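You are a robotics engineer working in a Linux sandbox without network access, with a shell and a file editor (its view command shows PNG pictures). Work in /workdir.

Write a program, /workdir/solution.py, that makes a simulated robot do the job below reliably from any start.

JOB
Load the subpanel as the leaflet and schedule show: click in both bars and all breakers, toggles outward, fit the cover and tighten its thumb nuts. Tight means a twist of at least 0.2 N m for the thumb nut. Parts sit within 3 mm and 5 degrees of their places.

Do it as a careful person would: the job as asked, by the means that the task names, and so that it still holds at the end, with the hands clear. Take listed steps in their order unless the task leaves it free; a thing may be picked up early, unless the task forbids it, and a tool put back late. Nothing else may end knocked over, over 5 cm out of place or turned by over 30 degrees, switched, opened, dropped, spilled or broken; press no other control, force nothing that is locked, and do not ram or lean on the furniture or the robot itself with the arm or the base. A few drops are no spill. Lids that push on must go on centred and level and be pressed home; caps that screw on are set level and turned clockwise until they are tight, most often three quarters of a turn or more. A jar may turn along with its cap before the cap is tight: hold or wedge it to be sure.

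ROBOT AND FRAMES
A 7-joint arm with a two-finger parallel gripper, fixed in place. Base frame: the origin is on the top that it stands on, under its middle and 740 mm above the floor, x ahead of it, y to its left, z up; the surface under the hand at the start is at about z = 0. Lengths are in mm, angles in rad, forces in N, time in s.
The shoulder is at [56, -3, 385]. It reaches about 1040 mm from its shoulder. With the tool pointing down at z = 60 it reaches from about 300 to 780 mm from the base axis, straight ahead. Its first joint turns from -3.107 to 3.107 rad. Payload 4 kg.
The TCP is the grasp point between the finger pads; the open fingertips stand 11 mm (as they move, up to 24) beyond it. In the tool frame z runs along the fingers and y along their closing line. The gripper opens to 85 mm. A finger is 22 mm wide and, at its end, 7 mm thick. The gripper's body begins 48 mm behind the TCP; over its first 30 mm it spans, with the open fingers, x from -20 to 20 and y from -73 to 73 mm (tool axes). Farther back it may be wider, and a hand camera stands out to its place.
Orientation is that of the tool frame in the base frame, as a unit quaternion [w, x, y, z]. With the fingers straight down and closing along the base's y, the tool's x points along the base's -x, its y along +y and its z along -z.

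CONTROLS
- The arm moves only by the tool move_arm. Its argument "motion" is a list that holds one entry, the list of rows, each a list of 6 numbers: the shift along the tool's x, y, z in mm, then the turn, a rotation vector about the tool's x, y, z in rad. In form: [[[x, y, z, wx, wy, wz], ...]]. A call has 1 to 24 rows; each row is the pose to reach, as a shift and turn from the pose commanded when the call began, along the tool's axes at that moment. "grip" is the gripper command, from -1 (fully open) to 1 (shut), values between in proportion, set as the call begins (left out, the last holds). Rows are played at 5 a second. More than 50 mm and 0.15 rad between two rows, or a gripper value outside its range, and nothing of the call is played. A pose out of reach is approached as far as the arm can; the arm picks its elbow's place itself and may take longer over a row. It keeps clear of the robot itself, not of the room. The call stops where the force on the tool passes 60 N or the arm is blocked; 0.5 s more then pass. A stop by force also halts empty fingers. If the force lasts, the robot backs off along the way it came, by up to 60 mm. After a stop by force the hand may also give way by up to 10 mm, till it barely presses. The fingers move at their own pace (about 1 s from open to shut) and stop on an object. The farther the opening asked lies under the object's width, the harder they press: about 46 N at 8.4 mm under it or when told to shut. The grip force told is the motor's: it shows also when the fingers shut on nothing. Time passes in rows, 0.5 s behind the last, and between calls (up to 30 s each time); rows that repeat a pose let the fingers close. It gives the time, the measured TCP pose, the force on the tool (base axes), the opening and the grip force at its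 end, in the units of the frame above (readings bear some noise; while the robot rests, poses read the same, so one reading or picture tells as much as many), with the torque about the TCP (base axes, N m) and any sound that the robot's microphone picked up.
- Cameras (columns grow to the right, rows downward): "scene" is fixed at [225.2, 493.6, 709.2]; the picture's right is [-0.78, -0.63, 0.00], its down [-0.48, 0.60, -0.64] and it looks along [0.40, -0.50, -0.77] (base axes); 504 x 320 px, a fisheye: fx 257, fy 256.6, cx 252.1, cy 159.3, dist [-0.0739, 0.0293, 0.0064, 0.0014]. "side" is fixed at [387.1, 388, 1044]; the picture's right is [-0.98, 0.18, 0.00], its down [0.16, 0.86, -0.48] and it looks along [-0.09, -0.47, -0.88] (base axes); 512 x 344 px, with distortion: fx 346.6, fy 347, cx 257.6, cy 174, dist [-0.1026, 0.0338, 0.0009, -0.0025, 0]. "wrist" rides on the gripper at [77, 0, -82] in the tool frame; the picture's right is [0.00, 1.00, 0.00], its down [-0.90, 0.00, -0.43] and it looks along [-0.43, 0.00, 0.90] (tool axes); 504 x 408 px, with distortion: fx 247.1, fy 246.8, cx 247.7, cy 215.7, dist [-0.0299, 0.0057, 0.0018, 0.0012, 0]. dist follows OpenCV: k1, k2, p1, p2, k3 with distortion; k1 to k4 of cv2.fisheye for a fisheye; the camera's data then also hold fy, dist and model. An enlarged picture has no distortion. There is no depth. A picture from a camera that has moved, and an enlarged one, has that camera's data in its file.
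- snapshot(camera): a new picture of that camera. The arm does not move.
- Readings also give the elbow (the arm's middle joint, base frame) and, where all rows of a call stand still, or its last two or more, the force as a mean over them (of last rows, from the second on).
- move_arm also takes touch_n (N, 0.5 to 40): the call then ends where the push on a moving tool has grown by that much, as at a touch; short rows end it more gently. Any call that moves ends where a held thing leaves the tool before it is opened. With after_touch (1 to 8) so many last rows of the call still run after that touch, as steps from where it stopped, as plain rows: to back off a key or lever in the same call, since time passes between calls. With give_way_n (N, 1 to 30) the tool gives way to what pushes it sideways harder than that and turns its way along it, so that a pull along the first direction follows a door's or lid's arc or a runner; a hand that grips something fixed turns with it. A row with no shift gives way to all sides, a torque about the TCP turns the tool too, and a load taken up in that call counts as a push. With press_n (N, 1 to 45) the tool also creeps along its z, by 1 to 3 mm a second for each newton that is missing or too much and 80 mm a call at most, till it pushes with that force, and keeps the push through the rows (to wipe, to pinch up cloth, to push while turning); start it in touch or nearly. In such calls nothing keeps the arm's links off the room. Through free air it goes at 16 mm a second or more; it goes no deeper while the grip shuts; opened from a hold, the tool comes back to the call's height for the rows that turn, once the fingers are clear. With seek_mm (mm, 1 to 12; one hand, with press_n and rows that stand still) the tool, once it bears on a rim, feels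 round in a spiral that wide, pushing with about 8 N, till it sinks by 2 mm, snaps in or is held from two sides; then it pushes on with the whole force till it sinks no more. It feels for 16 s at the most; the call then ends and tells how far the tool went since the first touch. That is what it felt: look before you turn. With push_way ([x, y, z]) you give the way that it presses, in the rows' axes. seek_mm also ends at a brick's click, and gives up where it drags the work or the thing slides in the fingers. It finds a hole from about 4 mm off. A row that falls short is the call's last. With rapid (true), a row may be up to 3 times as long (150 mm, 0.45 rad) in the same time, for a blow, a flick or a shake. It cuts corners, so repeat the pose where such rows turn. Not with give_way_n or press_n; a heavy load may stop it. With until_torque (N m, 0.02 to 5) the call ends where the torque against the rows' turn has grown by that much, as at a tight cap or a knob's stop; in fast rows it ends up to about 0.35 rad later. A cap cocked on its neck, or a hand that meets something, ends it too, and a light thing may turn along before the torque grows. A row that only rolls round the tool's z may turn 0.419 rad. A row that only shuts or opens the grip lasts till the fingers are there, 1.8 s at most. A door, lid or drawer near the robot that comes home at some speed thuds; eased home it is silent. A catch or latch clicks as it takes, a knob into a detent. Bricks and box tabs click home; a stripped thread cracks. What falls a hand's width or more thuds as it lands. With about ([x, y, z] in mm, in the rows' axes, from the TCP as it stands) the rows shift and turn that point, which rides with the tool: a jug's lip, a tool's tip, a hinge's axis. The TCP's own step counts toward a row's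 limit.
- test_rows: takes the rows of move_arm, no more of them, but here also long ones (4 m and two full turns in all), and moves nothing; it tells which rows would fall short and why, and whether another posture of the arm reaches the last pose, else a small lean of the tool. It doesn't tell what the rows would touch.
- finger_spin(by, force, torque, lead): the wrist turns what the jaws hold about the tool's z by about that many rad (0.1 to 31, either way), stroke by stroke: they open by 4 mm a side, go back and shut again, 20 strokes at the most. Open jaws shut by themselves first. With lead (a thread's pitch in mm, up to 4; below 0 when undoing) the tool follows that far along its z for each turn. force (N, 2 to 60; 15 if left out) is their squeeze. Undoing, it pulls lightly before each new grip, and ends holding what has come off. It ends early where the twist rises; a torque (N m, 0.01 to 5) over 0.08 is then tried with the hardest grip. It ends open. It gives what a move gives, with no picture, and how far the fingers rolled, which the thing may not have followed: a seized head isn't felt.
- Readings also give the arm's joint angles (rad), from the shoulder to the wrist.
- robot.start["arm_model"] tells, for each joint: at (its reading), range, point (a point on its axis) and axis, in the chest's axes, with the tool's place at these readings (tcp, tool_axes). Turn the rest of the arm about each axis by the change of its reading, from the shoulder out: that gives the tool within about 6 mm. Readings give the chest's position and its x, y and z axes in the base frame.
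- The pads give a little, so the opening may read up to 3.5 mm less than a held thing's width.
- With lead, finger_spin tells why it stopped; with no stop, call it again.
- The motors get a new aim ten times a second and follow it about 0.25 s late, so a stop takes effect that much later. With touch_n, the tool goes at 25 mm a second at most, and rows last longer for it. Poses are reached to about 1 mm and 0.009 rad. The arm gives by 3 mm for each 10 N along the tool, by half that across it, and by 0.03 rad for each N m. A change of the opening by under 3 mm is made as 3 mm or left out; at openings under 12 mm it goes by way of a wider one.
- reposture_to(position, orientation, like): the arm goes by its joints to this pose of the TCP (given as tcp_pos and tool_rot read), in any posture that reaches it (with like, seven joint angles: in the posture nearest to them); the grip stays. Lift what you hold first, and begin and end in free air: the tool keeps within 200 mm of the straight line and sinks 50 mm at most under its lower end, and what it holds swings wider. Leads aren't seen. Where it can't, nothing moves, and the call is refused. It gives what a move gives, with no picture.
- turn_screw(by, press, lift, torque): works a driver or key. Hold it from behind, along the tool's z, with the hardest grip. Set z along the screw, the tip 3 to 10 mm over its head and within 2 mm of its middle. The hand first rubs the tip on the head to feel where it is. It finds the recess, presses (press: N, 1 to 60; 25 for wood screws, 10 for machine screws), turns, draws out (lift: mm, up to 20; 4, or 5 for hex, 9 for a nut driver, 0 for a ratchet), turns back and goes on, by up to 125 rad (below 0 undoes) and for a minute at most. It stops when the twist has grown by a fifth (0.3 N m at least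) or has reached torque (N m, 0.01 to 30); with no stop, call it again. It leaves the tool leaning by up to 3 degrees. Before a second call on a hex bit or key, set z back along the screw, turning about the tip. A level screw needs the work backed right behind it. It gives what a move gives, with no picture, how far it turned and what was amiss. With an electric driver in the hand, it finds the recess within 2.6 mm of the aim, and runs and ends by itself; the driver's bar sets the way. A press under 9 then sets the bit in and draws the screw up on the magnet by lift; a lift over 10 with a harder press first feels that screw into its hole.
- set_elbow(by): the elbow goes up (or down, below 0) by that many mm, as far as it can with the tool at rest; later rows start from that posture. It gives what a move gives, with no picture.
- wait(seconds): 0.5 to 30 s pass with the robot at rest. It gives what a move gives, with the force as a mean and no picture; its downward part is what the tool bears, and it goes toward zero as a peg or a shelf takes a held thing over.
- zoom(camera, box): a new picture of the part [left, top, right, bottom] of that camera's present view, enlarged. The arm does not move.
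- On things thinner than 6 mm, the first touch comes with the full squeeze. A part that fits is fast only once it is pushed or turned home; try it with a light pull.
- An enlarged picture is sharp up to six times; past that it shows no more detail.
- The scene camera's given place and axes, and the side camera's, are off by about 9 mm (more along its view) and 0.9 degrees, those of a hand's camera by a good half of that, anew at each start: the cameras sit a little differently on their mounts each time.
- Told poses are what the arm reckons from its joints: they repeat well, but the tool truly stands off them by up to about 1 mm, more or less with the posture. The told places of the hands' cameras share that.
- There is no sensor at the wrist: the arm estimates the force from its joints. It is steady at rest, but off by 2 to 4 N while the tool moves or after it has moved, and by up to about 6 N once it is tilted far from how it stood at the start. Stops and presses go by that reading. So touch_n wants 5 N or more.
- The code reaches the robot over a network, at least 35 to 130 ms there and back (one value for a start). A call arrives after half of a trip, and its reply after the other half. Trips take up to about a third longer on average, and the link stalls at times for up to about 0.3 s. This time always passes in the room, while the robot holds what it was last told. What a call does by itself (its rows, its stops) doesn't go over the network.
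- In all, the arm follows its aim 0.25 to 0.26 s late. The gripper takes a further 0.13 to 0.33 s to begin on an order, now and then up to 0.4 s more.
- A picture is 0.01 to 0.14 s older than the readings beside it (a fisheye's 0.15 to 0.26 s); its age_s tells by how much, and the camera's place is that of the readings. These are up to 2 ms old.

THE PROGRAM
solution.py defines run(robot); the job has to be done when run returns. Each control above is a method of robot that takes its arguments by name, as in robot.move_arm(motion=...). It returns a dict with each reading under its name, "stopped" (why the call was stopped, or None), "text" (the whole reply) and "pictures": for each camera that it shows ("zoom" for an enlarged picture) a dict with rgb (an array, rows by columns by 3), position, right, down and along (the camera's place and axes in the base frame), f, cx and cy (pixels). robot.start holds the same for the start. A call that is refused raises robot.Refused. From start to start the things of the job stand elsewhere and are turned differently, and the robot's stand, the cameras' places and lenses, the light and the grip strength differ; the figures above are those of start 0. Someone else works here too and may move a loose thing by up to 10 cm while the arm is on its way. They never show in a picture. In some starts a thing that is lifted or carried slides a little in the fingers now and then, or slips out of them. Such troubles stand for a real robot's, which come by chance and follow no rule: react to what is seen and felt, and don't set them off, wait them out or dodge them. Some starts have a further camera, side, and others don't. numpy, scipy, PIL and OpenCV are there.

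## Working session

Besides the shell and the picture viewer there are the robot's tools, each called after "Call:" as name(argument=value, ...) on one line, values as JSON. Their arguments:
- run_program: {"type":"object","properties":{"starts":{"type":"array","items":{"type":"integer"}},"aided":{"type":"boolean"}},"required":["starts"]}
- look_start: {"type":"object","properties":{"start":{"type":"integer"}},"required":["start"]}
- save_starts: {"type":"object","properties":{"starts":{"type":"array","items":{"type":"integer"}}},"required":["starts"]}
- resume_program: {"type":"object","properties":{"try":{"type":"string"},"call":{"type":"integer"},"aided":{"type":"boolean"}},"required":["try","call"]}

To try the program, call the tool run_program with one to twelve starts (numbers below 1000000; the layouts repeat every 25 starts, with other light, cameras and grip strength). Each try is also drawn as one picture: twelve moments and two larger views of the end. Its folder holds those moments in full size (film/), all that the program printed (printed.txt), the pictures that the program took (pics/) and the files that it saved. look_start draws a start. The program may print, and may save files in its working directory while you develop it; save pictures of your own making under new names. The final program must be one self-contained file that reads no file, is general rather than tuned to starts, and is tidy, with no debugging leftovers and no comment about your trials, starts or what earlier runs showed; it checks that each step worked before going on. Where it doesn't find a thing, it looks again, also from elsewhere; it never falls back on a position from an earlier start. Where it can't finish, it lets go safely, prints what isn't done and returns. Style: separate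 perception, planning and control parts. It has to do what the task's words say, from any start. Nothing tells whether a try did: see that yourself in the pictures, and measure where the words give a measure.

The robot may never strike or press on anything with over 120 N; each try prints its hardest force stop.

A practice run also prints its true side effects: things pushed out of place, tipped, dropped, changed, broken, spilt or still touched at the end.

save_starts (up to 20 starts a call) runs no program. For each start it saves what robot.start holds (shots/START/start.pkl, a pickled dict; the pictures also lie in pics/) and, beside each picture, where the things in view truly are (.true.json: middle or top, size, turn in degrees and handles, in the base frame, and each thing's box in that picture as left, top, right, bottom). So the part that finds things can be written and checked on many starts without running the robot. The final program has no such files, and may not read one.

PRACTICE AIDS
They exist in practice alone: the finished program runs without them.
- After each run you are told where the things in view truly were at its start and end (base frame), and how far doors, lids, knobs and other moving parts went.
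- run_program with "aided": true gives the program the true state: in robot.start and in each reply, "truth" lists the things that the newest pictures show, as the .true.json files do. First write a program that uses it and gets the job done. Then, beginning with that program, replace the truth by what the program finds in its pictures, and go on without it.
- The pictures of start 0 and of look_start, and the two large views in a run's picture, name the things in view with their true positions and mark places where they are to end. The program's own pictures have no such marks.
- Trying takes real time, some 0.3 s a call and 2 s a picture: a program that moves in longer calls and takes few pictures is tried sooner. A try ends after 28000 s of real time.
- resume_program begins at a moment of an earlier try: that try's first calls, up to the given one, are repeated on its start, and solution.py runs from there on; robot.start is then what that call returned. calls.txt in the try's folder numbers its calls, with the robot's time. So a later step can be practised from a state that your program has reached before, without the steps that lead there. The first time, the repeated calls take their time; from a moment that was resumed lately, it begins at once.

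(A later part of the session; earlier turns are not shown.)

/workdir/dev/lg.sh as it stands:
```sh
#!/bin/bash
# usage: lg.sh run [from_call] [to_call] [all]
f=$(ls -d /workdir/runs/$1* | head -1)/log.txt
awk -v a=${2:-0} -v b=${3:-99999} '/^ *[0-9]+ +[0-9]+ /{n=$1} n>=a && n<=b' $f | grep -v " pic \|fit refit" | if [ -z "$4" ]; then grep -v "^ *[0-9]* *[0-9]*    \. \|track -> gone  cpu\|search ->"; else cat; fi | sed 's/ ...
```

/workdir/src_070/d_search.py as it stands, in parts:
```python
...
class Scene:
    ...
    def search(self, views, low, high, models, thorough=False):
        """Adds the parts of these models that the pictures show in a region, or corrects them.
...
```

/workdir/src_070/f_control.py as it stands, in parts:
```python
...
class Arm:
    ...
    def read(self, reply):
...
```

```bash
cd /workdir && W=190 dev/lg.sh 071_start100032 889 1110 all | head -230
```

```text
 889 1790 . 3 p [416.3 138.4 133.8] F [-2. -0.8 -0.1] Tz -0.34 op 36.7 q [ 0.8 0.7 0.6 2.1 -0.7 0.6 0.9] el 707
 889 1790 fill ===== 16 thumb nut front stud
 889 1790 inspect <thumb nut [517 -96 8] +z s=0.67 g=1.4>
 890 1793 . 12 p [486.2 -58.8 165.8] F [-1.3 -1.8 -1.3] Tz -0.09 op 36.7 q [ 0.7 0.8 1.1 2.1 -1.1 0.5 0.1] el 674
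 891 1797 . set_elbow by=300 p [486. -57.9 164.8] F [-2.4 -1.5 -0.2] Tz -0.19 op 36.7 q [ 0.2 0.6 0.3 2.1 0.4 0.3 -1.2] el 739 OOR row 1
 893 1797 track -> gone cpu=0.0
 893 1797 search -> 1 cpu=0.3
 893 1797 inspect -> <thumb nut [516 -95 8] +z s=0.79 g=0.2> cpu=0.5
 893 1797 pick_up <thumb nut [516 -95 8] +z s=0.79 g=0.2>
 894 1801 . 10 p [ 513. -103.2 63.8] F [-0.6 -1.4 0.4] Tz -0.32 op 36.7 q [-0.4 0.9 -0.1 1.8 -0.2 0.5 -1.3] el 651
 895 1801 fit confirm s=0.80 seen=0.55 [ 0.7 -0.4 -0. 0. -0. -0. ]
 895 1801 fit confirm s=0.39 seen=0.83 [ 0.8 1.8 -1.2 -0. -0. 0. ]
 896 1802 . 1 p [ 513. -103.3 64.1] F [-0.6 -1.4 0.5] Tz -0.33 op 36.7 q [-0.4 0.9 -0.1 1.8 -0.2 0.5 -1.3] el 651
 897 1804 . 8 touch_n=12 p [515.1 -96.7 29.3] F [-1.3 -0.9 1. ] Tz -0.1 op 36.7 q [-0.4 1. -0.1 1.8 -0.2 0.4 -1.3] el 625
 898 1805 . 1 p [515.1 -97. 29.7] F [-1.3 -0.9 1. ] Tz -0.1 op 36.7 q [-0.4 1. -0.1 1.8 -0.2 0.4 -1.3] el 625
 899 1806 . 1 grip=1.0 p [514.3 -97.2 29.8] F [-0.2 -1.3 0.2] Tz -0.15 op 26.3 q [-0.4 1. -0.1 1.8 -0.2 0.4 -1.3] el 624
 900 1808 . 3 p [514.5 -97.2 49.5] F [-0.8 -0.9 -1.5] Tz -0.35 op 26.3 q [-0.4 0.9 -0.1 1.8 -0.2 0.4 -1.3] el 639
 900 1808 pick_up -> w=25 tilt=10 cpu=1.1
 901 1812 . 18 p [341.9 115.2 139.9] F [-0.6 -0.5 -1.4] Tz -0.3 op 26.3 q [ 0.1 0.6 -0.3 2.2 0.2 0.4 -1. ] el 739
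 902 1816 . 18 p [204.5 138.8 139.8] F [-1. -0.5 -0.9] Tz -0.21 op 26.3 q [ 0.4 0.6 -0.5 2.5 0.7 0.5 -0.6] el 740
 903 1817 . set_elbow by=300 p [204.1 139.4 140.3] F [-1.3 -1.5 -2. ] Tz -0.22 op 26.3 q [ 0.5 0.5 -0.4 2.5 0.6 0.4 -0.4] el 747 OOR row 1
 904 1817 in_hand s=0.89 seen=0.39 w=175 [ 0.9 0.1 -0.1 0. 0. 0. ] 
 904 1817 carry -> place=True tilt=10 cpu=0.7
 904 1817 install 
 904 1817 fit install s=0.76 seen=0.06 [-0.5 0.2 0.7 -0. -0. 0.1]
 905 1819 . 2 p [204.3 140.7 117.5] F [-0.7 -0.9 -1.5] Tz -0.18 op 26.3 q [ 0.6 0.6 -0.3 2.5 0.7 0.3 -0.5] el 730
 906 1820 . 1 p [204.4 140.7 117.9] F [-0.4 -0.4 -1.7] Tz -0.15 op 26.3 q [ 0.6 0.6 -0.3 2.5 0.7 0.3 -0.5] el 731
 907 1820 . 1 p [205.3 141. 117.4] F [-0.7 -0.2 -1.5] Tz -0.08 op 26.3 q [ 0.6 0.6 -0.3 2.5 0.7 0.3 -0.5] el 730
 908 1821 . 1 p [205.3 141. 117.4] F [-0.8 -0.1 -1.4] Tz -0.07 op 26.3 q [ 0.6 0.6 -0.3 2.5 0.7 0.3 -0.5] el 730
 909 1824 . 12 touch_n=8.0 p [204.1 140.7 103.8] F [-2.2 -2.1 1.9] Tz -0.13 op 25.9 q [ 0.7 0.7 -0.2 2.5 0.7 0.2 -0.5] el 719 stopped in row 9: touch
 909 1824 let_go snaps=14 pops=0
 910 1825 . 1 grip=0.25 p [204.9 141.1 103.7] F [-1.7 -1.3 1. ] Tz -0.17 op 32.0 q [ 0.7 0.7 -0.2 2.5 0.7 0.3 -0.5] el 719
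 911 1826 . 3 p [207.8 146.7 138.4] F [-1.8 -0.5 0.4] Tz -0.34 op 32.0 q [ 0.5 0.6 -0.4 2.4 0.6 0.4 -0.4] el 744
 912 1829 . 10 p [197.7 150.7 133.8] F [-2. -1.7 -1.4] Tz 0.0 op 32.0 q [ 0.8 0.6 -0.5 2.4 0.9 0.6 -0.2] el 724
 913 1830 . set_elbow by=300 p [197.7 150.5 133.9] F [-2.2 -1.4 -1.2] Tz -0.03 op 32.0 q [ 0.9 0.6 -0.4 2.4 0.8 0.6 -0.1] el 728 OOR row 1
 914 1831 . 2 p [201.5 138.6 107.1] F [-2.2 -0.6 -2.3] Tz -0.1 op 32.0 q [ 1. 0.7 -0.2 2.5 1. 0.5 -0.3] el 707
 915 1832 . 1 grip=1.0 p [202.3 139. 107.4] F [ 0.1 0.1 -1.2] Tz -0.24 op 25.2 q [ 1. 0.7 -0.2 2.5 1. 0.5 -0.3] el 708
 916 1837 . 17 until_torque=0.3 p [203.3 137.2 106.9] F [-4.4 0.6 -0.4] Tz -0.36 op 25.2 q [ 0.1 0.7 -0.3 2.5 -0.1 0.3 -0.7] el 703
 916 1837 twist -> False len=130 od=False z=106.9 cpu=0.0
 917 1839 . 1 grip=0.13 p [203.4 137.2 106.9] F [-0.4 -1.3 0. ] Tz -0.36 op 36.7 q [ 0.1 0.7 -0.3 2.5 -0.1 0.3 -0.7] el 703
 918 1843 . 17 p [202.6 138.9 106.9] F [-1.1 -1.6 0.7] Tz -0.18 op 36.7 q [ 1. 0.7 -0.2 2.5 1. 0.4 -0.2] el 708
 919 1844 . 1 p [202.6 138.8 106.8] F [-1.2 -1.6 0.7] Tz -0.18 op 36.7 q [ 1. 0.7 -0.2 2.5 1. 0.4 -0.2] el 708
 920 1845 . 1 grip=1.0 p [202.3 138.7 106.9] F [-2.7 -2.7 1.7] Tz -0.15 op 25.2 q [ 1. 0.7 -0.2 2.5 1. 0.4 -0.2] el 708
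 921 1849 . 17 until_torque=0.3 p [203.2 137.4 106.4] F [-3.5 -0.2 0.2] Tz -0.32 op 25.2 q [ 0.1 0.7 -0.3 2.5 -0.1 0.3 -0.6] el 703
 921 1849 twist -> False len=130 od=False z=106.4 cpu=0.0
 922 1851 . 1 grip=0.13 p [203.4 137.4 106.4] F [ 0. 0. -0.6] Tz -0.2 op 37.1 q [ 0.1 0.7 -0.3 2.5 -0.1 0.3 -0.6] el 703
 923 1855 . 17 p [202.5 139.5 107.2] F [-0.4 -1. -1.2] Tz -0.11 op 37.1 q [ 1. 0.7 -0.2 2.5 0.9 0.4 -0.2] el 710
 924 1856 . 1 p [202.8 139.3 106.1] F [-0.8 -0.8 -0.9] Tz -0.09 op 36.7 q [ 1. 0.7 -0.2 2.5 1. 0.4 -0.2] el 709
 925 1857 . 1 grip=1.0 p [202.1 139.1 106. ] F [-2.9 -2.1 -0.8] Tz -0.09 op 25.6 q [ 1. 0.7 -0.2 2.5 1. 0.4 -0.2] el 709
 926 1861 . 17 until_torque=0.3 p [203.5 137.1 105.4] F [-3.7 3.1 -0.4] Tz -0.19 op 25.2 q [ 0.2 0.7 -0.3 2.5 -0.2 0.2 -0.6] el 703
 926 1861 twist -> False len=130 od=False z=105.4 cpu=0.0
 927 1862 . 1 grip=0.13 p [204.3 136.2 105.5] F [-0.7 0.4 -0.6] Tz -0.05 op 37.1 q [ 0.2 0.7 -0.3 2.5 -0.2 0.2 -0.6] el 704
 928 1866 . 17 p [202. 139. 106.4] F [-1.4 -2. 0. ] Tz -0.17 op 37.1 q [ 1. 0.7 -0.2 2.5 1. 0.4 -0.2] el 709
 929 1867 . 1 p [202.1 139.1 105.8] F [-1.9 -2.8 -0.7] Tz -0.12 op 37.1 q [ 1. 0.7 -0.2 2.5 1. 0.4 -0.2] el 708
 930 1869 . 1 grip=1.0 p [202.1 139.2 105.9] F [-1.9 -2.7 -0.4] Tz -0.11 op 25.6 q [ 1. 0.7 -0.2 2.5 1. 0.4 -0.2] el 708
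 931 1873 . 17 until_torque=0.3 p [203.5 137.3 105.4] F [-5.3 2.1 0.2] Tz -0.19 op 25.2 q [ 0.2 0.7 -0.3 2.5 -0.2 0.2 -0.6] el 703
 931 1873 twist -> False len=130 od=False z=105.4 cpu=0.0
 932 1874 . 1 grip=0.13 p [204.2 136.5 105.3] F [-2.2 -0.7 -0.3] Tz -0.44 op 37.1 q [ 0.2 0.7 -0.3 2.5 -0.2 0.2 -0.6] el 703
 933 1878 . 17 p [201.7 139.1 105.8] F [-1.9 0.5 -0.1] Tz -0.29 op 37.1 q [ 1. 0.7 -0.2 2.5 0.9 0.4 -0.2] el 708
 934 1879 . 1 p [202. 139.5 105.8] F [-2. 0.6 -0.2] Tz -0.29 op 37.1 q [ 1. 0.7 -0.2 2.5 0.9 0.4 -0.2] el 708
 935 1880 . 1 grip=1.0 p [202.2 138.7 105.7] F [-0.2 -3.9 0.6] Tz -0.23 op 25.2 q [ 1. 0.7 -0.1 2.5 1. 0.4 -0.2] el 709
 936 1884 . 17 until_torque=0.3 p [203.5 138.1 105.3] F [-1.4 -2.5 -1.3] Tz -0.3 op 25.2 q [ 0.4 0.7 -0.2 2.3 0.2 0.4 -0.4] el 704 stopped in row 12: the torque grew by the amount asked; the
 937 1885 . 2 p [203.6 138. 105.2] F [-3.3 -1.8 -0.8] Tz -0.28 op 25.2 q [ 0.4 0.7 -0.2 2.4 0.1 0.4 -0.4] el 704
 938 1886 . 2 p [203.6 137.9 105.2] F [-2.6 -1.7 1.3] Tz -0.22 op 25.2 q [ 0.4 0.7 -0.3 2.4 0. 0.4 -0.5] el 704
 939 1887 . 2 p [203.5 137.7 105.2] F [-4.1 -1.9 -1.2] Tz -0.42 op 25.2 q [ 0.3 0.7 -0.3 2.4 -0. 0.4 -0.5] el 704
 940 1888 . 2 p [203.4 137.6 105.1] F [-4.7 0.7 -0.9] Tz -0.2 op 25.2 q [ 0.3 0.7 -0.3 2.4 -0.1 0.3 -0.5] el 704
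 941 1889 . 2 p [203.3 137.5 105. ] F [-4.8 1.2 0.1] Tz -0.18 op 25.2 q [ 0.2 0.7 -0.3 2.4 -0.1 0.3 -0.6] el 703
 942 1890 . 2 p [203.3 137.4 105. ] F [-3.3 0. -1.5] Tz -0.31 op 25.2 q [ 0.2 0.7 -0.3 2.5 -0.2 0.2 -0.6] el 702
 942 1890 twist -> False len=130 od=False z=105.0 cpu=0.0
 943 1892 . 1 grip=0.13 p [203.3 137.4 105. ] F [-0.1 0.1 -1. ] Tz -0.32 op 37.1 q [ 0.2 0.7 -0.3 2.5 -0.2 0.2 -0.6] el 702
 944 1896 . 17 p [201.7 140.1 105.6] F [-1.9 -2.3 -0.3] Tz -0.07 op 37.1 q [ 1.1 0.7 -0.1 2.5 0.9 0.4 -0.2] el 709
 945 1896 . 1 p [202.3 138.9 105.4] F [-2. -1.6 -0.8] Tz -0.24 op 37.1 q [ 1.1 0.7 -0.1 2.5 0.9 0.4 -0.2] el 709
 946 1898 . 1 grip=1.0 p [202.5 138.7 105.5] F [-1.5 -2. -0.2] Tz -0.18 op 25.2 q [ 1.1 0.7 -0.1 2.5 0.9 0.4 -0.2] el 709
 947 1902 . 17 until_torque=0.3 p [203.1 137.4 105. ] F [-5.4 0.9 -0.4] Tz -0.37 op 25.2 q [ 0.2 0.7 -0.3 2.5 -0.2 0.3 -0.5] el 703
 947 1902 twist -> False len=130 od=False z=105.0 cpu=0.0
 948 1903 . 1 grip=0.13 p [204.6 137. 105. ] F [-1.8 0.3 -1.5] Tz -0.15 op 37.1 q [ 0.2 0.7 -0.3 2.5 -0.2 0.3 -0.6] el 704
 949 1907 . 17 p [201.3 139.2 105.1] F [-1.3 -1.8 -1.2] Tz -0.02 op 37.1 q [ 1.1 0.7 -0.1 2.5 0.9 0.4 -0.2] el 709
 950 1908 . 1 p [203.1 138.9 105.1] F [-2.3 -1.4 -0.4] Tz -0.04 op 37.1 q [ 1.1 0.7 -0.1 2.5 0.9 0.4 -0.2] el 709
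 951 1909 . 1 p [201.3 139.8 104. ] F [-2.3 -1.2 0.1] Tz -0.09 op 37.1 q [ 1.1 0.7 -0.1 2.5 0.9 0.4 -0.2] el 707
 952 1909 . 1 p [201.9 138.2 105.1] F [-1. -0.6 -0.1] Tz -0.19 op 37.1 q [ 1.1 0.7 -0.1 2.5 0.9 0.4 -0.2] el 709
 953 1910 . 1 p [202.5 139.9 105.3] F [-0.2 -1.5 0.2] Tz -0.11 op 37.1 q [ 1.1 0.7 -0.1 2.5 0.9 0.4 -0.2] el 709
 954 1912 . 1 grip=1.0 p [202.2 139.7 105.3] F [-1.8 -2. 0.9] Tz -0.13 op 25.9 q [ 1.1 0.7 -0.1 2.5 0.9 0.4 -0.2] el 709
 955 1916 . 17 until_torque=0.3 p [204. 137.1 104.6] F [-4.3 -0.9 -0.3] Tz -0.28 op 25.2 q [ 0.2 0.7 -0.3 2.5 -0.2 0.2 -0.5] el 703
 955 1916 twist -> False len=130 od=False z=104.6 cpu=0.0
 956 1917 . 1 grip=0.13 p [205. 137.4 104.7] F [-2.4 -1.1 -0.2] Tz -0.17 op 37.1 q [ 0.2 0.7 -0.3 2.5 -0.2 0.2 -0.5] el 703
 957 1921 . 17 p [202.1 140. 105.3] F [-1.9 -1.1 -1.7] Tz -0.15 op 37.1 q [ 1.1 0.7 -0.1 2.5 0.9 0.4 -0.2] el 709
 958 1922 . 1 p [202.5 138.5 104.4] F [-2.5 -0.9 -1.7] Tz -0.06 op 37.1 q [ 1.1 0.7 -0.1 2.5 0.9 0.4 -0.2] el 708
 959 1923 . 1 grip=1.0 p [202.1 139.7 104.4] F [-2.5 0. -1. ] Tz -0.17 op 25.6 q [ 1.1 0.7 -0.1 2.5 0.9 0.4 -0.2] el 708
 960 1927 . 17 until_torque=0.3 p [203.9 137.3 104. ] F [-2.5 -0.3 -0.9] Tz -0.27 op 25.2 q [ 0.2 0.7 -0.3 2.5 -0.2 0.2 -0.5] el 702
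 960 1927 twist -> False len=130 od=False z=104.0 cpu=0.0
 961 1928 . 1 grip=0.13 p [204.7 137.3 104. ] F [-0.3 0. -1.2] Tz -0.23 op 37.1 q [ 0.2 0.7 -0.3 2.5 -0.2 0.2 -0.5] el 702
 962 1932 . 17 p [202.2 139.3 104.3] F [-0.6 -1.3 0.2] Tz -0.21 op 37.1 q [ 1.1 0.7 -0.1 2.5 0.9 0.4 -0.2] el 708
 963 1933 . 1 p [202.1 139.4 104.1] F [-0.7 -1.1 0.2] Tz -0.2 op 37.1 q [ 1.1 0.7 -0.1 2.5 0.9 0.4 -0.2] el 708
 964 1934 . 1 grip=1.0 p [201.9 139.4 104.1] F [-2.7 -1.1 0.7] Tz -0.16 op 25.9 q [ 1.1 0.7 -0.1 2.5 0.9 0.4 -0.2] el 708
 965 1938 . 17 until_torque=0.3 p [203.9 137.1 103.6] F [-4. -1.1 1. ] Tz -0.37 op 25.2 q [ 0.2 0.7 -0.3 2.5 -0.2 0.2 -0.5] el 702
 965 1938 twist -> False len=130 od=False z=103.6 cpu=0.0
 966 1940 . 1 grip=0.13 p [204.6 137.5 103.8] F [-0.9 -0.6 -1.8] Tz -0.32 op 37.1 q [ 0.2 0.7 -0.3 2.5 -0.2 0.2 -0.5] el 702
 967 1944 . 17 p [202.2 139.8 104.4] F [-1.3 -0.7 1. ] Tz -0.27 op 37.1 q [ 1.1 0.7 -0.1 2.5 0.9 0.4 -0.2] el 709
 968 1944 . 1 p [201.9 139.5 104. ] F [-1.2 -0.8 0.6] Tz -0.38 op 37.1 q [ 1.1 0.7 -0.1 2.5 0.9 0.4 -0.2] el 708
 969 1946 . 1 grip=1.0 p [202. 139.5 104.1] F [-1. -0.7 1. ] Tz -0.37 op 25.6 q [ 1.1 0.7 -0.1 2.5 0.9 0.4 -0.2] el 709
 970 1949 . 17 until_torque=0.3 p [203.7 139.2 104.2] F [-1.9 -0.5 -1. ] Tz -0.15 op 25.2 q [ 0.7 0.7 -0.2 2.3 0.4 0.5 -0.2] el 704 stopped in row 8: the torque grew by the amount asked; the
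 971 1950 . 2 p [203.9 139. 104.1] F [-2. -1.2 3.1] Tz -0.16 op 25.2 q [ 0.6 0.7 -0.2 2.3 0.3 0.5 -0.3] el 703
 972 1951 . 2 p [204. 138.9 104.1] F [-1.5 -0.4 0.7] Tz -0.2 op 25.2 q [ 0.6 0.7 -0.2 2.3 0.3 0.5 -0.3] el 703
 973 1952 . 2 p [204.1 138.7 104. ] F [-2.7 0. 0.3] Tz -0.03 op 25.2 q [ 0.6 0.7 -0.2 2.3 0.2 0.5 -0.3] el 703
 974 1952 . 2 p [204.2 138.6 103.8] F [-2.3 -0.3 -1.8] Tz -0.25 op 25.2 q [ 0.5 0.7 -0.2 2.3 0.2 0.5 -0.4] el 703
 975 1954 . 2 p [204.2 138.4 103.8] F [-0.7 -0.7 -0.9] Tz -0.19 op 25.2 q [ 0.5 0.7 -0.2 2.3 0.1 0.4 -0.4] el 703
 976 1955 . 2 p [204.2 138.2 103.8] F [-1.7 -0.9 -0.1] Tz -0.25 op 25.2 q [ 0.4 0.7 -0.2 2.4 0. 0.4 -0.4] el 704
 977 1956 . 2 p [204.2 137.8 103.8] F [-1.7 0.7 -0.3] Tz -0.22 op 25.2 q [ 0.4 0.7 -0.2 2.4 -0. 0.4 -0.4] el 704
 978 1957 . 2 p [204.2 137.6 103.8] F [-2.3 -0.8 -0.4] Tz -0.29 op 25.2 q [ 0.3 0.7 -0.2 2.4 -0.1 0.3 -0.5] el 704
 979 1958 . 3 until_torque=0.3 p [204.2 137.1 103.7] F [-1.6 1.1 -0.2] Tz -0.24 op 25.2 q [ 0.2 0.7 -0.3 2.5 -0.2 0.2 -0.5] el 702
 979 1958 twist -> False len=130 od=False z=103.7 cpu=0.0
 980 1959 . 1 grip=0.13 p [204.2 137.1 103.7] F [-1.8 0.7 -0.8] Tz -0.23 op 37.1 q [ 0.2 0.7 -0.3 2.5 -0.2 0.2 -0.5] el 702
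 981 1963 . 17 p [201.7 139.6 104.3] F [-1.1 -1. -1.1] Tz -0.12 op 37.1 q [ 1.1 0.7 -0.1 2.5 0.9 0.4 -0.1] el 708
 982 1964 . 1 p [201.6 139.9 102.6] F [-1.1 -1.4 -0.9] Tz -0.14 op 37.1 q [ 1.1 0.7 -0.1 2.5 0.9 0.4 -0.2] el 707
 983 1964 . 1 p [202.5 138.8 104.4] F [ 0.1 -0.7 -2. ] Tz -0.34 op 37.1 q [ 1.1 0.7 -0.1 2.5 0.9 0.4 -0.1] el 709
 984 1965 . 1 p [202.4 138.9 103.2] F [-1. -1.7 -0.8] Tz -0.05 op 37.1 q [ 1.1 0.7 -0.1 2.5 0.9 0.4 -0.1] el 707
 985 1967 . 1 grip=1.0 p [202.4 138.8 103.2] F [-0.8 -1.8 -0.4] Tz -0.01 op 25.2 q [ 1.1 0.7 -0.1 2.5 0.9 0.4 -0.1] el 707
 986 1971 . 17 until_torque=0.3 p [203.1 137.4 102.8] F [-5.7 -0.3 -1.4] Tz -0.03 op 25.2 q [ 0.2 0.7 -0.3 2.5 -0.2 0.2 -0.5] el 701
 986 1971 twist -> False len=130 od=False z=102.8 cpu=0.0
 987 1972 . 1 grip=0.13 p [204.4 137.1 102.8] F [-2.2 -1. -1.4] Tz -0.39 op 36.7 q [ 0.2 0.7 -0.3 2.5 -0.2 0.2 -0.5] el 701
 988 1976 . 17 p [201.5 138.9 103.2] F [-0.6 -0.4 -0.5] Tz -0.25 op 36.7 q [ 1.1 0.7 -0.1 2.5 0.9 0.4 -0.1] el 708
 989 1977 . 1 p [202.4 139.8 103. ] F [-0.6 0.4 -1. ] Tz -0.15 op 36.7 q [ 1.1 0.7 -0.1 2.5 0.9 0.4 -0.1] el 708
 990 1978 . 1 grip=1.0 p [201.9 139.6 103. ] F [-3.2 -0.5 0.5] Tz -0.21 op 25.6 q [ 1.1 0.7 -0. 2.5 0.9 0.4 -0.1] el 708
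 991 1982 . 17 until_torque=0.3 p [203.8 137.2 102.8] F [-4.6 -0.6 0.2] Tz -0.36 op 25.2 q [ 0.2 0.7 -0.3 2.5 -0.3 0.2 -0.5] el 701
 991 1982 twist -> False len=130 od=False z=102.8 cpu=0.0
 992 1984 . 1 grip=0.13 p [204.8 136.9 102.6] F [-1.8 0. -0.8] Tz -0.29 op 37.1 q [ 0.2 0.7 -0.3 2.5 -0.3 0.2 -0.5] el 702
 993 1988 . 17 p [202.2 139.4 102.8] F [-1.7 -1.9 -1.3] Tz -0.08 op 37.1 q [ 1.1 0.7 -0.1 2.5 0.9 0.4 -0.1] el 708
 994 1988 . 1 p [202.3 139.6 102.7] F [-1.7 -1.9 -1.3] Tz -0.08 op 37.1 q [ 1.1 0.7 -0.1 2.5 0.9 0.4 -0.1] el 708
 995 1990 . 1 grip=1.0 p [202. 139.5 102.7] F [-3.1 -2.2 -1.2] Tz -0.04 op 25.6 q [ 1.1 0.7 -0.1 2.5 0.9 0.4 -0.1] el 708
 996 1994 . 17 until_torque=0.3 p [204.1 137.2 102.3] F [-0.8 -0.6 -0.1] Tz 0.0 op 25.2 q [ 0.2 0.7 -0.3 2.5 -0.3 0.2 -0.5] el 701 stopped in row 17: the torque grew by the amount asked; the
 997 1995 . 2 p [204.1 137.2 102.3] F [-0.3 -0.6 0.6] Tz 0.01 op 25.2 q [ 0.2 0.7 -0.3 2.5 -0.3 0.2 -0.5] el 701
 997 1995 twist -> False len=130 od=False z=102.3 cpu=0.0
 998 1996 . 1 grip=0.13 p [204.2 137.3 102.3] F [-0.6 0. 0.2] Tz -0.08 op 37.1 q [ 0.2 0.7 -0.3 2.5 -0.3 0.2 -0.5] el 702
 999 2000 . 17 p [201.7 139. 102.6] F [-1.5 -2.9 -0.1] Tz -0.02 op 37.1 q [ 1.1 0.7 -0. 2.5 0.9 0.4 -0.1] el 707
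1000 2001 . 1 p [202.6 139.8 102.7] F [-1.6 -3.3 0.8] Tz -0.08 op 37.1 q [ 1.1 0.7 -0. 2.5 0.9 0.4 -0.1] el 707
1001 2003 . 1 grip=1.0 p [202.1 139.5 103. ] F [-4.1 -3.4 0.2] Tz -0.06 op 25.6 q [ 1.1 0.7 -0. 2.5 0.9 0.4 -0.1] el 708
1002 2007 . 17 until_torque=0.3 p [204. 137.1 102.4] F [-1.9 -1.6 1.2] Tz -0.14 op 25.2 q [ 0.2 0.7 -0.3 2.5 -0.3 0.2 -0.5] el 702
1002 2007 twist -> False len=130 od=False z=102.4 cpu=0.0
1003 2008 . 1 grip=0.13 p [204. 137.1 102.4] F [-1.3 -1.6 0.1] Tz -0.11 op 37.1 q [ 0.2 0.7 -0.3 2.5 -0.3 0.2 -0.5] el 702
1004 2012 . 17 p [202. 138.6 102. ] F [ 0.3 -1.9 0. ] Tz -0.31 op 37.1 q [ 1.1 0.7 -0. 2.5 0.9 0.3 -0.1] el 707
1005 2013 . 1 p [202.2 139. 102.2] F [ 0.6 -1.9 0.3] Tz -0.28 op 37.1 q [ 1.1 0.7 -0. 2.5 0.9 0.3 -0.1] el 707
1006 2014 . 1 grip=1.0 p [202.3 139.1 102.2] F [ 0.8 -1.5 0.5] Tz -0.21 op 25.9 q [ 1.1 0.7 -0. 2.5 0.9 0.3 -0.1] el 707
1007 2018 . 17 until_torque=0.3 p [203.7 137.5 101.9] F [-5.7 -1. 0.6] Tz -0.41 op 25.2 q [ 0.2 0.7 -0.3 2.5 -0.3 0.2 -0.5] el 701
1007 2018 twist -> False len=130 od=False z=101.9 cpu=0.0
1008 2020 . 1 grip=0.13 p [204.4 137.1 101.6] F [-1.8 -1.1 -1.3] Tz -0.42 op 37.1 q [ 0.2 0.7 -0.3 2.5 -0.3 0.2 -0.5] el 701
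1009 2024 . 17 p [202. 139.1 101.7] F [-0.7 1. 0.8] Tz -0.23 op 37.1 q [ 1.1 0.7 -0. 2.5 0.9 0.3 -0.1] el 707
1010 2024 . 1 p [202.2 139.2 101.8] F [-0.7 1. 0.8] Tz -0.22 op 37.1 q [ 1.1 0.7 -0. 2.5 0.9 0.3 -0.1] el 707
1011 2026 . 1 grip=1.0 p [202.2 139.2 101.8] F [-0.3 1.1 0.9] Tz -0.25 op 25.9 q [ 1.1 0.7 -0. 2.5 0.9 0.3 -0.1] el 707
1012 2030 . 17 until_torque=0.3 p [203.7 137.1 101.4] F [-2.9 -3.2 1.3] Tz -0.1 op 25.2 q [ 0.2 0.7 -0.3 2.5 -0.3 0.2 -0.5] el 701
1012 2030 twist -> False len=130 od=False z=101.4 cpu=0.0
1013 2031 . 1 grip=0.13 p [204.7 137.7 101.5] F [-2.2 -1.3 -0.8] Tz -0.23 op 37.1 q [ 0.2 0.7 -0.3 2.5 -0.3 0.2 -0.5] el 701
1014 2035 . 17 p [201.8 140. 101.4] F [-2. -1.7 -2.3] Tz -0.05 op 37.1 q [ 1.1 0.7 -0. 2.5 0.8 0.3 -0.1] el 707
1015 2036 . 1 p [202.4 139. 101.7] F [-1.3 -1.2 -2.2] Tz -0.01 op 37.1 q [ 1.1 0.7 -0. 2.5 0.8 0.3 -0.1] el 707
1016 2037 . 1 grip=1.0 p [202.4 138.8 101.8] F [-1.3 -1.2 -2.6] Tz 0.04 op 25.6 q [ 1.1 0.7 -0. 2.5 0.9 0.3 -0.1] el 707
1017 2039 . 17 until_torque=0.3 p [202.4 137.3 101.9] F [-0.5 -2.8 -0.9] Tz -0.03 op 25.6 q [ 0.9 0.7 -0.1 2.4 0.5 0.4 -0.1] el 704 stopped in row 5: the torque grew by the amount asked; the
1018 2040 . 2 p [202.4 137. 101.8] F [-0.3 -8.2 3.1] Tz 0.31 op 25.9 q [ 0.9 0.7 -0.1 2.4 0.5 0.5 -0.1] el 703
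1019 2041 . 2 p [202.2 135.7 101.6] F [-0.3 -8.9 2.6] Tz 0.01 op 26.3 q [ 0.8 0.7 -0.1 2.4 0.4 0.5 -0.1] el 703
1020 2042 . 2 p [200.9 134.4 101.7] F [-4.5 -9.4 1.6] Tz 0.06 op 26.6 q [ 0.7 0.7 -0.2 2.3 0.4 0.5 -0.2] el 702
1021 2043 . 2 p [199.1 133.6 101.7] F [ -7.5 -11.3 3.2] Tz -0.05 op 25.9 q [ 0.7 0.7 -0.2 2.3 0.3 0.5 -0.2] el 701
1022 2044 . 2 p [197.4 133.3 101.7] F [ -9. -10. 3.2] Tz 0.24 op 25.2 q [ 0.7 0.7 -0.2 2.3 0.2 0.5 -0.2] el 700
1023 2045 . 2 p [196. 132.8 101.9] F [-13.9 -10.6 5. ] Tz 0.25 op 24.8 q [ 0.6 0.7 -0.2 2.3 0.2 0.5 -0.2] el 700
1024 2046 . 2 p [193.6 133.4 102.2] F [-17.9 -8. 3.7] Tz -0.42 op 22.0 q [ 0.6 0.7 -0.2 2.3 0.1 0.5 -0.3] el 700
1025 2047 . 2 p [191.9 133.9 102.1] F [-19.7 -4.8 2. ] Tz -0.14 op 20.5 q [ 0.5 0.7 -0.2 2.3 0. 0.4 -0.3] el 700
1026 2049 . 6 until_torque=0.3 p [190.4 137.1 104.3] F [-21.1 -0.2 10.1] Tz -0.44 op 0.0 q [ 0.2 0.7 -0.3 2.5 -0.3 0.3 -0.5] el 699
1026 2049 twist -> False len=130 od=False z=104.3 cpu=0.0
1027 2051 . 1 grip=0.13 p [189.9 137.6 104.5] F [-0.1 0. -1. ] Tz -0.34 op 36.7 q [ 0.2 0.7 -0.3 2.5 -0.3 0.3 -0.5] el 699
1028 2055 . 17 p [202.2 136.1 101. ] F [ 2.1 -0.6 -1.6] Tz -0.25 op 37.1 q [ 1.2 0.7 0. 2.5 0.8 0.3 -0.1] el 707
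1029 2056 . 1 p [202. 136.1 101. ] F [ 3.1 0. -1.1] Tz -0.24 op 37.4 q [ 1.2 0.7 0. 2.5 0.8 0.3 -0.1] el 707
1030 2056 . 1 p [201.9 136.1 101. ] F [ 4.7 1.9 -0.7] Tz -0.27 op 37.4 q [ 1.2 0.7 0. 2.5 0.8 0.3 -0.1] el 706
1031 2058 . 1 grip=1.0 p [205.8 138.1 102.1] F [17.6 1.3 -0.7] Tz -0.42 op 26.6 q [ 1.2 0.7 0. 2.5 0.9 0.3 -0.1] el 707
1032 2059 . 17 until_torque=0.3 p [205.9 137.6 101.9] F [-0.4 -3.2 -1.1] Tz 0.13 op 26.6 q [ 1.1 0.7 0. 2.5 0.8 0.3 -0.1] el 707 stopped in row 2: the torque grew by the amount asked; the co
1033 2060 . 2 p [206.1 138. 102. ] F [-2.1 -0.5 2.7] Tz 0.08 op 26.6 q [ 1. 0.7 -0.1 2.4 0.7 0.4 -0. ] el 707
1034 2061 . 2 p [205.7 136.3 101.9] F [-3.9 -2.1 3. ] Tz -0.19 op 25.9 q [ 1. 0.7 -0.1 2.4 0.6 0.4 -0.1] el 706
1035 2062 . 2 p [205.3 135.8 101.8] F [-5.1 -2.8 4.1] Tz 0.09 op 25.2 q [ 0.9 0.7 -0.1 2.4 0.5 0.4 -0.1] el 705
1036 2063 . 2 p [205.5 136.7 101.8] F [-6.2 -2.3 3.2] Tz 0.32 op 25.2 q [ 0.9 0.7 -0.1 2.4 0.5 0.5 -0.1] el 704
1037 2064 . 2 p [205. 135.5 101.9] F [-5.2 -3. 0.4] Tz 0.2 op 25.9 q [ 0.8 0.7 -0.1 2.3 0.4 0.5 -0.1] el 704
1038 2065 . 2 p [204. 134.6 101.7] F [-7.6 -5.8 3.2] Tz 0.02 op 26.3 q [ 0.8 0.7 -0.1 2.3 0.3 0.5 -0.1] el 701
1039 2066 . 2 p [202.1 133.8 102. ] F [-11.2 -4.9 3.9] Tz -0.17 op 24.8 q [ 0.7 0.7 -0.1 2.3 0.3 0.5 -0.2] el 701
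1040 2067 . 2 p [200.6 133.2 101.9] F [-13.5 -4.2 2.2] Tz 0.1 op 24.1 q [ 0.7 0.7 -0.1 2.3 0.2 0.5 -0.2] el 701
1041 2069 . 9 until_torque=0.3 p [200.7 135.2 103.1] F [-1.6 -1.4 -0.6] Tz -0.29 op 0.0 q [ 0.4 0.7 -0.2 2.4 -0.1 0.4 -0.3] el 702 stopped in row 6: the held thing left the tool; the command
1042 2070 . 2 p [201.1 134.7 102.4] F [-15.3 3.8 4.5] Tz -0.16 op 0.0 q [ 0.4 0.7 -0.2 2.4 -0.1 0.4 -0.3] el 702
1043 2071 . 2 p [200.9 133.5 101.9] F [-13.3 -0.5 4.5] Tz -0.14 op 0.0 q [ 0.3 0.7 -0.2 2.4 -0.2 0.4 -0.4] el 701
1044 2072 . 2 p [201.2 133.4 101.6] F [-14.6 -2. 3.6] Tz -0.14 op 0.0 q [ 0.3 0.7 -0.2 2.4 -0.2 0.3 -0.4] el 701
1045 2073 . 2 p [200.5 133.8 101.7] F [-15.5 0.9 1.1] Tz -0.06 op 0.0 q [ 0.2 0.7 -0.2 2.5 -0.3 0.3 -0.4] el 701
1045 2073 twist -> False len=130 od=False z=101.7 cpu=0.1
1046 2075 . 1 grip=0.13 p [196. 132.2 102.4] F [-7.4 -2.8 0.7] Tz -0.21 op 37.4 q [ 0.2 0.7 -0.2 2.5 -0.3 0.3 -0.4] el 700
1047 2079 . 17 p [207.4 127.3 101.6] F [ 5.8 -11.7 -1. ] Tz -0.44 op 37.1 q [ 1.2 0.7 0.1 2.5 0.8 0.3 -0. ] el 705
1048 2080 . 1 p [207.4 127.3 101.6] F [ 5.8 -11.6 -0.9] Tz -0.45 op 37.1 q [ 1.2 0.7 0.1 2.5 0.8 0.3 -0. ] el 705
1049 2081 . 1 grip=1.0 p [206.5 129.7 101.8] F [ 2.3 -7.1 1. ] Tz -0.24 op 0.0 q [ 1.2 0.7 0.1 2.5 0.8 0.3 -0. ] el 706
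1049 2081 SETBACK the jaws missed it
1050 2083 . 1 grip=0.13 p [205.7 124.9 101.9] F [-4.7 -9.2 0.9] Tz -0.23 op 37.1 q [ 1.2 0.7 0.1 2.5 0.8 0.3 -0. ] el 704
1051 2084 . 3 p [202.1 144.9 134.2] F [-1.1 -1.8 -0.6] Tz -0.28 op 36.7 q [ 1.1 0.6 -0.1 2.4 0.7 0.5 0.1] el 736
1051 2084 PRINT thumb nut, front stud: the jaws missed it; trying again
1052 2086 . 7 p [245.9 163.4 233.3] F [-1.8 -0.2 -2.8] Tz -0.26 op 36.7 q [-0.1 0.6 -1. 2.1 0.4 1. 1.3] el 739
1053 2088 . set_elbow by=300 p [245.3 163. 233.1] F [-0.7 0.2 0.2] Tz -0.1 op 36.7 q [ 0.3 0.4 -0.5 2.1 0.1 1. 1.7] el 773 OOR row 1
1054 2088 fit screw_down s=0.16 seen=0.54 [ 4.2 0.8 0. 0. 0. -0. ]
1054 2088 fill ===== 16 thumb nut front stud
1054 2088 tour 
1055 2091 . 7 p [237.8 297.6 219.7] F [-1. -0.1 0.6] Tz -0.06 op 36.7 q [ 0.2 0.6 -0.5 2. -0.4 0.9 1.5] el 728
1056 2092 . set_elbow by=300 p [237.5 297.6 219.9] F [-0.7 -0.2 0. ] Tz -0.21 op 36.7 q [ 0.3 0.6 -0.3 2. -0.5 0.9 1.6] el 735 OOR row 1
1058 2095 . 8 p [485. 552.5 240.5] F [-1.8 -1.1 -1. ] Tz -0.29 op 36.7 q [ 0.8 1.1 0.1 0.6 -0.4 1.5 0.1] el 567
1060 2097 . 7 p [197.2 598.7 234.2] F [-0.1 -2.3 -1.4] Tz -0.36 op 36.7 q [ 1.1 0.8 -0. 1.4 -0.5 0.9 0.3] el 683
1062 2102 . 20 p [ 326. -144.1 239. ] F [-1.4 0. 0.2] Tz -0.01 op 36.7 q [ 0.5 0.5 1. 2.1 -0.1 0.8 -0.3] el 751
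1063 2104 . set_elbow by=300 p [ 326.4 -144.4 239.2] F [-2.5 -1.8 -1. ] Tz -0.16 op 36.7 q [ 0.1 0.4 0.4 2.1 0.2 0.8 -0.7] el 776 OOR row 1
1065 2108 . 8 p [ 644.9 -280.8 245.5] F [-1.7 -1.6 -0.3] Tz -0.16 op 36.7 q [-0.3 1.1 0.2 0.7 0. 1.5 -0.1] el 591
1067 2111 . 12 p [ 153.5 -265.1 226.2] F [-2.4 -0.5 0. ] Tz -0.23 op 36.7 q [-0. 0.4 0.8 2.4 0.4 0.6 -1. ] el 764
1068 2113 . set_elbow by=300 p [ 154.1 -266.3 226.4] F [-0.1 -0.8 0.8] Tz -0.33 op 36.7 q [-0.6 0.4 0.1 2.4 0.8 0.7 -1.4] el 779 OOR row 1
1070 2119 . 20 p [251.2 9.7 233. ] F [-0.4 -1.1 -0.1] Tz -0.4 op 36.7 q [-0.9 0.5 -0.9 2.3 0.1 0.9 1. ] el 762
1071 2120 . 1 p [250.9 25.9 234. ] F [-1.1 -0.6 -1.1] Tz -0.43 op 36.7 q [-0.9 0.5 -0.9 2.3 0.1 0.9 1. ] el 756
1072 2122 . set_elbow by=300 p [250.7 25.4 233.6] F [ 0. -1.1 -0.7] Tz -0.23 op 36.7 q [-0.6 0.4 -0.4 2.3 -0.1 0.9 1.4] el 780 OOR row 1
1074 2124 . 8 p [541.5 145.5 233.2] F [-1.7 -1.7 -1.4] Tz -0.33 op 36.7 q [-0.1 0.9 -0.4 1.3 -0.1 1.3 1. ] el 660
1075 2125 . set_elbow by=300 p [541.1 145.1 233.5] F [-0.7 -0.7 0.4] Tz -0.39 op 36.7 q [-0. 0.8 -0.3 1.3 -0.1 1.3 1. ] el 666 OOR row 1
1077 2129 . 16 p [632.9 422.2 240.4] F [-0.7 -1. 0.5] Tz -0.04 op 36.7 q [ 0.7 0.8 0.2 1.2 -0.3 0.7 -0.6] el 664
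1079 2131 . 5 p [552.3 598.5 235.2] F [-2. -1.3 0.9] Tz -0.22 op 36.7 q [ 1. 1. 0.2 1. -0.2 0.7 -0.6] el 628
1081 2135 . 15 p [683.6 89.9 320.1] F [-3. -1.6 0.9] Tz 0.01 op 36.7 q [ 0.4 0.8 0.5 1. -0.2 1.3 -0.8] el 673
1082 2139 . 14 p [ 475.8 -341. 225.2] F [-0.9 -0.6 0. ] Tz -0.28 op 36.7 q [-0.1 1. 0.7 1.2 -0.1 1.3 -0.9] el 622
1083 2140 . set_elbow by=300 p [ 477.1 -341.4 226.2] F [ 0.1 -1. 0. ] Tz -0.42 op 36.7 q [-0.2 0.9 0.4 1.2 0.2 1.3 -1.1] el 645 OOR row 1
1085 2143 . 9 p [567.2 -31.6 239.8] F [-1.7 -0.9 -1. ] Tz -0.03 op 36.7 q [ 0.1 0.8 0.1 1.3 0.1 1.3 -0.9] el 678
1087 2146 . 9 p [185.2 -91. 226. ] F [-2.2 -2.7 -1.3] Tz -0.24 op 36.7 q [ 0.3 0.3 0.4 2.4 0.3 0.8 -1.7] el 783
1089 2149 . 9 p [105. 253.1 240.3] F [-0.6 -0.8 -0.2] Tz -0.29 op 36.7 q [ 1.1 0.4 -0.2 2.1 -0.1 1. -2. ] el 778
1091 2151 . 7 p [ 37. 529. 246.8] F [-1.8 -1.1 -0.5] Tz -0.26 op 36.7 q [ 1.4 0.7 -0.3 1.4 0.1 1.1 -1.8] el 700
1093 2155 . 10 p [423.1 417. 244.5] F [-1.4 -1.4 -0.2] Tz -0.23 op 36.7 q [ 0.8 0.9 -0.2 1. 0.1 1.5 -1.4] el 648
1095 2158 . 10 p [563.2 92. 234. ] F [-1.6 -0.9 0.1] Tz -0.05 op 36.7 q [ 0.3 0.9 0.1 1. 0.1 1.6 -1.5] el 638
1097 2162 . 14 p [ 691.5 -391.3 247.9] F [-1.2 -2.5 1.5] Tz 0.06 op 36.7 q [-0.5 1. -0.1 0.8 0.2 1.1 -0.4] el 617
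1098 2162 track -> gone cpu=0.0
1098 2162 search -> 0 cpu=0.5
1098 2162 tour 
1099 2166 . 14 p [ 492.4 -248.9 233.7] F [-1.5 -2.6 0.4] Tz -0.16 op 36.7 q [-1. 0.5 -0.6 2. 0.6 0.3 1. ] el 750
1100 2168 . set_elbow by=300 p [ 491.6 -248.9 233.3] F [-0.5 -0.6 1.4] Tz -0.26 op 36.7 q [-0.9 0.5 -0.5 2. 0.4 0.3 1.2] el 755 OOR row 1
1102 2170 . 6 p [ 261.9 -282.9 251.1] F [-0.8 -1.1 -0.5] Tz -0.05 op 36.7 q [-1.6 0.4 -0.8 2.1 0.3 0.7 1.9] el 778
```

```bash
cd /workdir && cat > dev/tightstat.py <<'EOF'
import re,glob,sys
import numpy as np
for f in sorted(glob.glob('runs/0[4-9]*/log.txt')):
    lines=open(f).read().split('\n')
    cur=[];mins=[]
    for l in lines:
        if '=====' in l: mins=[]
        m=re.search(r'p \[([^\]]*)\] F \[([^\]]*)\] Tz (\S+) op (\S+)',l)
        if m:
            op=float(m.group(4));F=np.array(m.group(2).split(),float)
            if 'grip=1.0' in l: cur=[]
            cur.append((op,np.hypot(*F[:2]),float(m.group(3))))
        if 'twist ->' in l:
            ops=[c[0] for c in cur]
            if 'True len' in l or max(ops[1:])>min(ops)+0.6 and len(ops)>3 or max(c[1] for c in cur)>9:
                print(f[5:20].split('/')[0].replace('start',''), 'T' if '-> True' in l else 'f','min',min(mins or [0]),'|',' '.join('%.1f'%(c[0]) for c in cur)[:70],'| F',' '.join('%.0f'%c[1] for c in cur)[:50])
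            mins.append(min(ops))
EOF
python dev/tightstat.py > tmp/ts.txt; wc -l tmp/ts.txt; tail -75 tmp/ts.txt | cut -c1-150
```

```text
165 tmp/ts.txt
058_451 T min 25.0 | 25.0 25.0 25.4 25.4 25.4 25.7 26.5 | F 2 1 3 2 3 1 4
060_452 T min 24.9 | 25.5 25.2 25.2 25.5 26.4 | F 1 3 3 2 2
060_452 T min 24.9 | 24.9 24.9 24.9 25.2 25.2 25.5 26.4 | F 0 1 1 1 2 2 3
060_453 f min 26.8 | 26.5 26.5 25.9 25.9 25.9 24.8 24.8 24.8 24.8 24.8 24.8 | F 2 1 1 2 2 0 2 1 2 0 2
060_453 T min 24.8 | 24.8 24.8 25.2 25.2 25.2 25.6 26.5 | F 1 1 1 1 1 1 1
060_453 T min 24.8 | 24.8 24.8 24.8 25.2 25.2 25.6 26.5 | F 3 0 2 2 3 1 4
060_454 T min 24.8 | 25.2 24.8 24.8 25.2 25.2 25.6 26.4 | F 2 1 1 0 1 0 1
060_454 T min 24.8 | 25.2 24.8 25.2 25.2 25.2 26.0 | F 3 1 0 1 2 2
060_455 T min 24.8 | 24.8 24.8 25.2 26.0 | F 3 1 1 0
060_455 T min 24.8 | 24.8 25.2 25.2 25.2 26.0 26.7 | F 4 2 2 2 4 5
060_456 T min 24.8 | 25.9 25.6 25.6 26.5 26.8 | F 1 2 5 2 2
060_456 f min 24.8 | 25.9 24.8 24.8 24.8 25.2 25.2 25.9 | F 1 2 2 1 1 3 4
060_456 T min 24.8 | 26.5 26.8 26.8 25.9 24.8 25.9 26.8 | F 3 5 4 4 3 4 5
060_457 T min 24.7 | 25.5 24.7 25.2 25.5 26.5 | F 2 2 1 1 1
060_457 T min 24.7 | 24.7 25.2 25.2 25.2 26.0 26.8 | F 2 1 1 2 4 6
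060_458 T min 24.8 | 24.8 24.8 24.8 25.2 25.2 25.6 26.4 | F 1 1 1 1 2 1 1
060_458 f min 24.8 | 26.4 26.0 26.0 26.0 26.0 26.0 26.0 26.0 25.2 25.2 25.2 | F 4 2 1 2 3 2 0 2 2 1 2
060_458 T min 24.8 | 24.8 24.8 25.2 25.2 25.2 26.0 | F 3 2 1 4 2 2
060_459 T min 24.8 | 24.8 24.8 25.2 25.2 25.6 26.4 | F 0 1 0 1 1 1
060_459 T min 24.8 | 24.8 25.2 25.2 25.6 26.4 | F 2 0 1 1 4
060_460 T min 24.9 | 25.6 25.3 25.3 25.6 26.4 26.8 | F 2 1 3 2 2 3
060_460 T min 24.9 | 24.9 24.9 24.9 25.3 25.3 25.6 26.4 | F 2 4 2 2 3 2 2
060_462 T min 24.8 | 24.8 24.8 25.2 25.2 25.6 26.5 | F 2 0 3 0 1 1
060_462 T min 24.8 | 24.8 24.8 25.2 25.2 25.9 26.8 | F 0 1 2 1 1 2
060_463 T min 24.7 | 24.7 24.7 25.2 25.2 25.2 26.0 | F 2 1 1 1 1 3
060_463 T min 24.7 | 24.7 24.7 24.7 25.2 25.2 25.5 26.5 | F 2 2 0 2 2 1 2
063_464 T min 24.8 | 25.6 25.2 25.2 25.6 26.4 | F 1 2 2 1 1
063_464 T min 24.8 | 24.8 24.8 25.2 25.2 25.6 26.4 | F 0 1 1 1 2 1
063_465 T min 24.8 | 25.7 25.2 25.2 25.2 25.7 26.4 | F 3 0 1 1 1 3
063_465 T min 24.8 | 24.8 24.8 24.8 24.8 25.2 25.2 26.0 | F 1 2 1 1 4 2 4
063_466 T min 24.8 | 24.8 24.8 24.8 25.2 25.2 25.6 26.4 | F 1 2 1 1 1 1 1
063_466 f min 24.8 | 26.4 25.9 25.9 26.4 26.8 26.8 26.4 25.6 25.2 25.6 25.2 | F 1 1 1 1 1 2 1 2 2 1 2
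063_466 T min 24.8 | 25.9 26.4 26.8 26.8 26.8 25.9 24.8 25.9 26.8 | F 2 2 1 2 2 3 1 3 1
063_467 T min 24.8 | 24.8 24.8 24.8 25.3 25.3 25.5 26.5 | F 2 1 1 1 1 1 1
063_467 T min 24.8 | 24.8 24.8 24.8 25.3 25.3 26.0 | F 2 1 2 1 1 1
063_468 T min 24.8 | 24.8 24.8 25.2 25.2 25.5 26.5 | F 1 2 1 2 1 1
063_468 T min 24.8 | 25.5 25.2 25.2 25.8 26.9 | F 1 1 2 1 1
063_469 T min 24.8 | 24.8 24.8 25.2 25.2 25.7 26.4 | F 1 1 1 1 2 2
063_469 T min 24.8 | 25.7 24.8 25.7 26.4 | F 1 2 4 3
063_470 T min 24.8 | 24.8 24.8 25.1 25.1 25.7 26.5 | F 2 2 3 2 2 2
063_470 T min 24.8 | 24.8 24.8 24.8 25.1 25.1 25.7 26.5 | F 4 1 1 1 3 5 7
063_471 T min 24.9 | 24.9 24.9 25.2 25.2 26.1 | F 2 2 2 3 2
063_471 T min 24.9 | 25.5 25.2 25.2 26.1 26.7 | F 1 3 2 3 2
063_472 T min 24.8 | 24.8 24.8 24.8 24.8 25.3 25.3 25.6 26.4 | F 2 0 1 0 1 1 1 1
063_472 T min 25.3 | 26.9 24.8 25.3 25.3 25.3 26.4 | F 2 1 0 0 1 2
063_473 T min 24.9 | 24.9 24.9 25.2 25.5 26.4 | F 1 1 2 2 1
063_473 T min 24.9 | 25.5 24.9 25.2 25.2 26.1 | F 2 0 0 1 2
063_475 T min 24.7 | 24.7 24.7 24.7 25.2 25.2 25.2 26.4 | F 1 2 2 2 2 2 3
063_475 T min 24.7 | 24.7 24.7 25.2 25.7 26.4 | F 1 1 2 2 4
070_474 T min 24.8 | 25.6 25.2 25.2 26.4 | F 1 1 2 1
070_474 T min 24.8 | 24.8 24.8 25.2 25.6 26.4 | F 2 2 2 2 3
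071_100021 T min 24.8 | 24.8 24.8 24.8 25.2 25.2 25.6 26.5 | F 1 1 2 3 2 1 1
071_100021 T min 24.8 | 24.8 24.8 25.2 25.2 25.6 26.5 | F 2 1 3 2 5 2
071_100032 T min 24.8 | 25.9 25.6 25.6 25.6 25.9 26.6 26.6 26.6 25.9 24.8 25.6 26.3 26.6 26.6  | F 1 2 2 4 2 3 2 3 3 2 2 2 3 2 2 2 1 3 3
071_100032 f min 25.2 | 25.6 25.6 25.9 26.3 26.6 25.9 25.2 24.8 22.0 20.5 0.0 | F 2 3 8 9 10 14 13 17 20 20 21
071_100032 f min 0.0 | 26.6 26.6 26.6 25.9 25.2 25.2 25.9 26.3 24.8 24.1 0.0 0.0 0.0 0.0 0.0 | F 18 3 2 4 6 7 6 10 12 14 2 16 13 15 16
071_100035 T min 24.8 | 24.8 24.8 24.8 25.2 25.2 25.9 26.8 | F 2 2 2 1 2 2 3
071_100035 T min 24.8 | 25.6 25.2 25.2 25.9 26.8 | F 3 1 0 5 2
071_100046 T min 24.8 | 24.8 24.8 24.8 24.8 25.2 25.2 25.6 26.5 | F 1 1 1 2 0 1 1 2
071_100046 T min 24.8 | 24.8 24.8 25.2 25.2 25.2 26.0 | F 2 1 1 1 1 3
071_100048 T min 24.9 | 24.9 24.9 25.2 25.2 25.2 26.4 | F 3 2 1 1 2 3
071_100048 T min 24.9 | 25.5 24.9 25.5 26.4 | F 1 1 3 1
071_100082 T min 24.8 | 24.8 24.8 24.8 25.2 25.2 25.2 26.0 | F 2 1 2 2 1 1 3
071_100082 T min 24.8 | 25.6 24.8 24.8 25.2 25.2 25.6 26.4 | F 2 1 1 1 1 1 3
071_100084 T min 24.8 | 24.8 24.8 24.8 25.1 25.1 25.7 26.4 | F 0 2 1 1 0 2 1
071_100084 T min 24.8 | 24.8 24.8 24.8 25.1 25.1 25.7 26.4 | F 1 2 3 2 1 2 3
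071_100087 T min 24.7 | 24.7 24.7 25.2 25.2 25.2 26.0 | F 1 2 1 1 1 2
071_100087 T min 24.7 | 24.7 24.7 25.2 25.5 26.5 | F 1 0 2 0 3
071_100090 T min 24.8 | 24.8 24.8 24.8 25.2 25.2 25.9 26.8 | F 2 2 2 3 3 2 1
071_100090 T min 24.8 | 24.8 24.8 24.8 25.2 25.2 25.9 26.8 | F 0 3 2 2 4 4 8
071_100099 T min 24.8 | 24.8 24.8 25.2 25.2 25.2 26.5 | F 2 2 1 2 1 2
071_100099 f min 26.7 | 26.5 26.5 26.5 26.5 26.5 26.5 26.5 25.2 25.2 25.2 25.2 | F 1 2 1 0 1 1 3 1 2 2 1
071_100099 T min 24.8 | 24.8 24.8 24.8 25.2 25.2 25.6 26.5 | F 3 1 1 2 2 2 4
071_468 T min 24.8 | 25.5 25.2 25.2 25.8 26.9 | F 1 2 0 1 2
071_468 T min 24.8 | 25.5 25.2 25.2 25.5 26.5 | F 1 2 4 3 0
```

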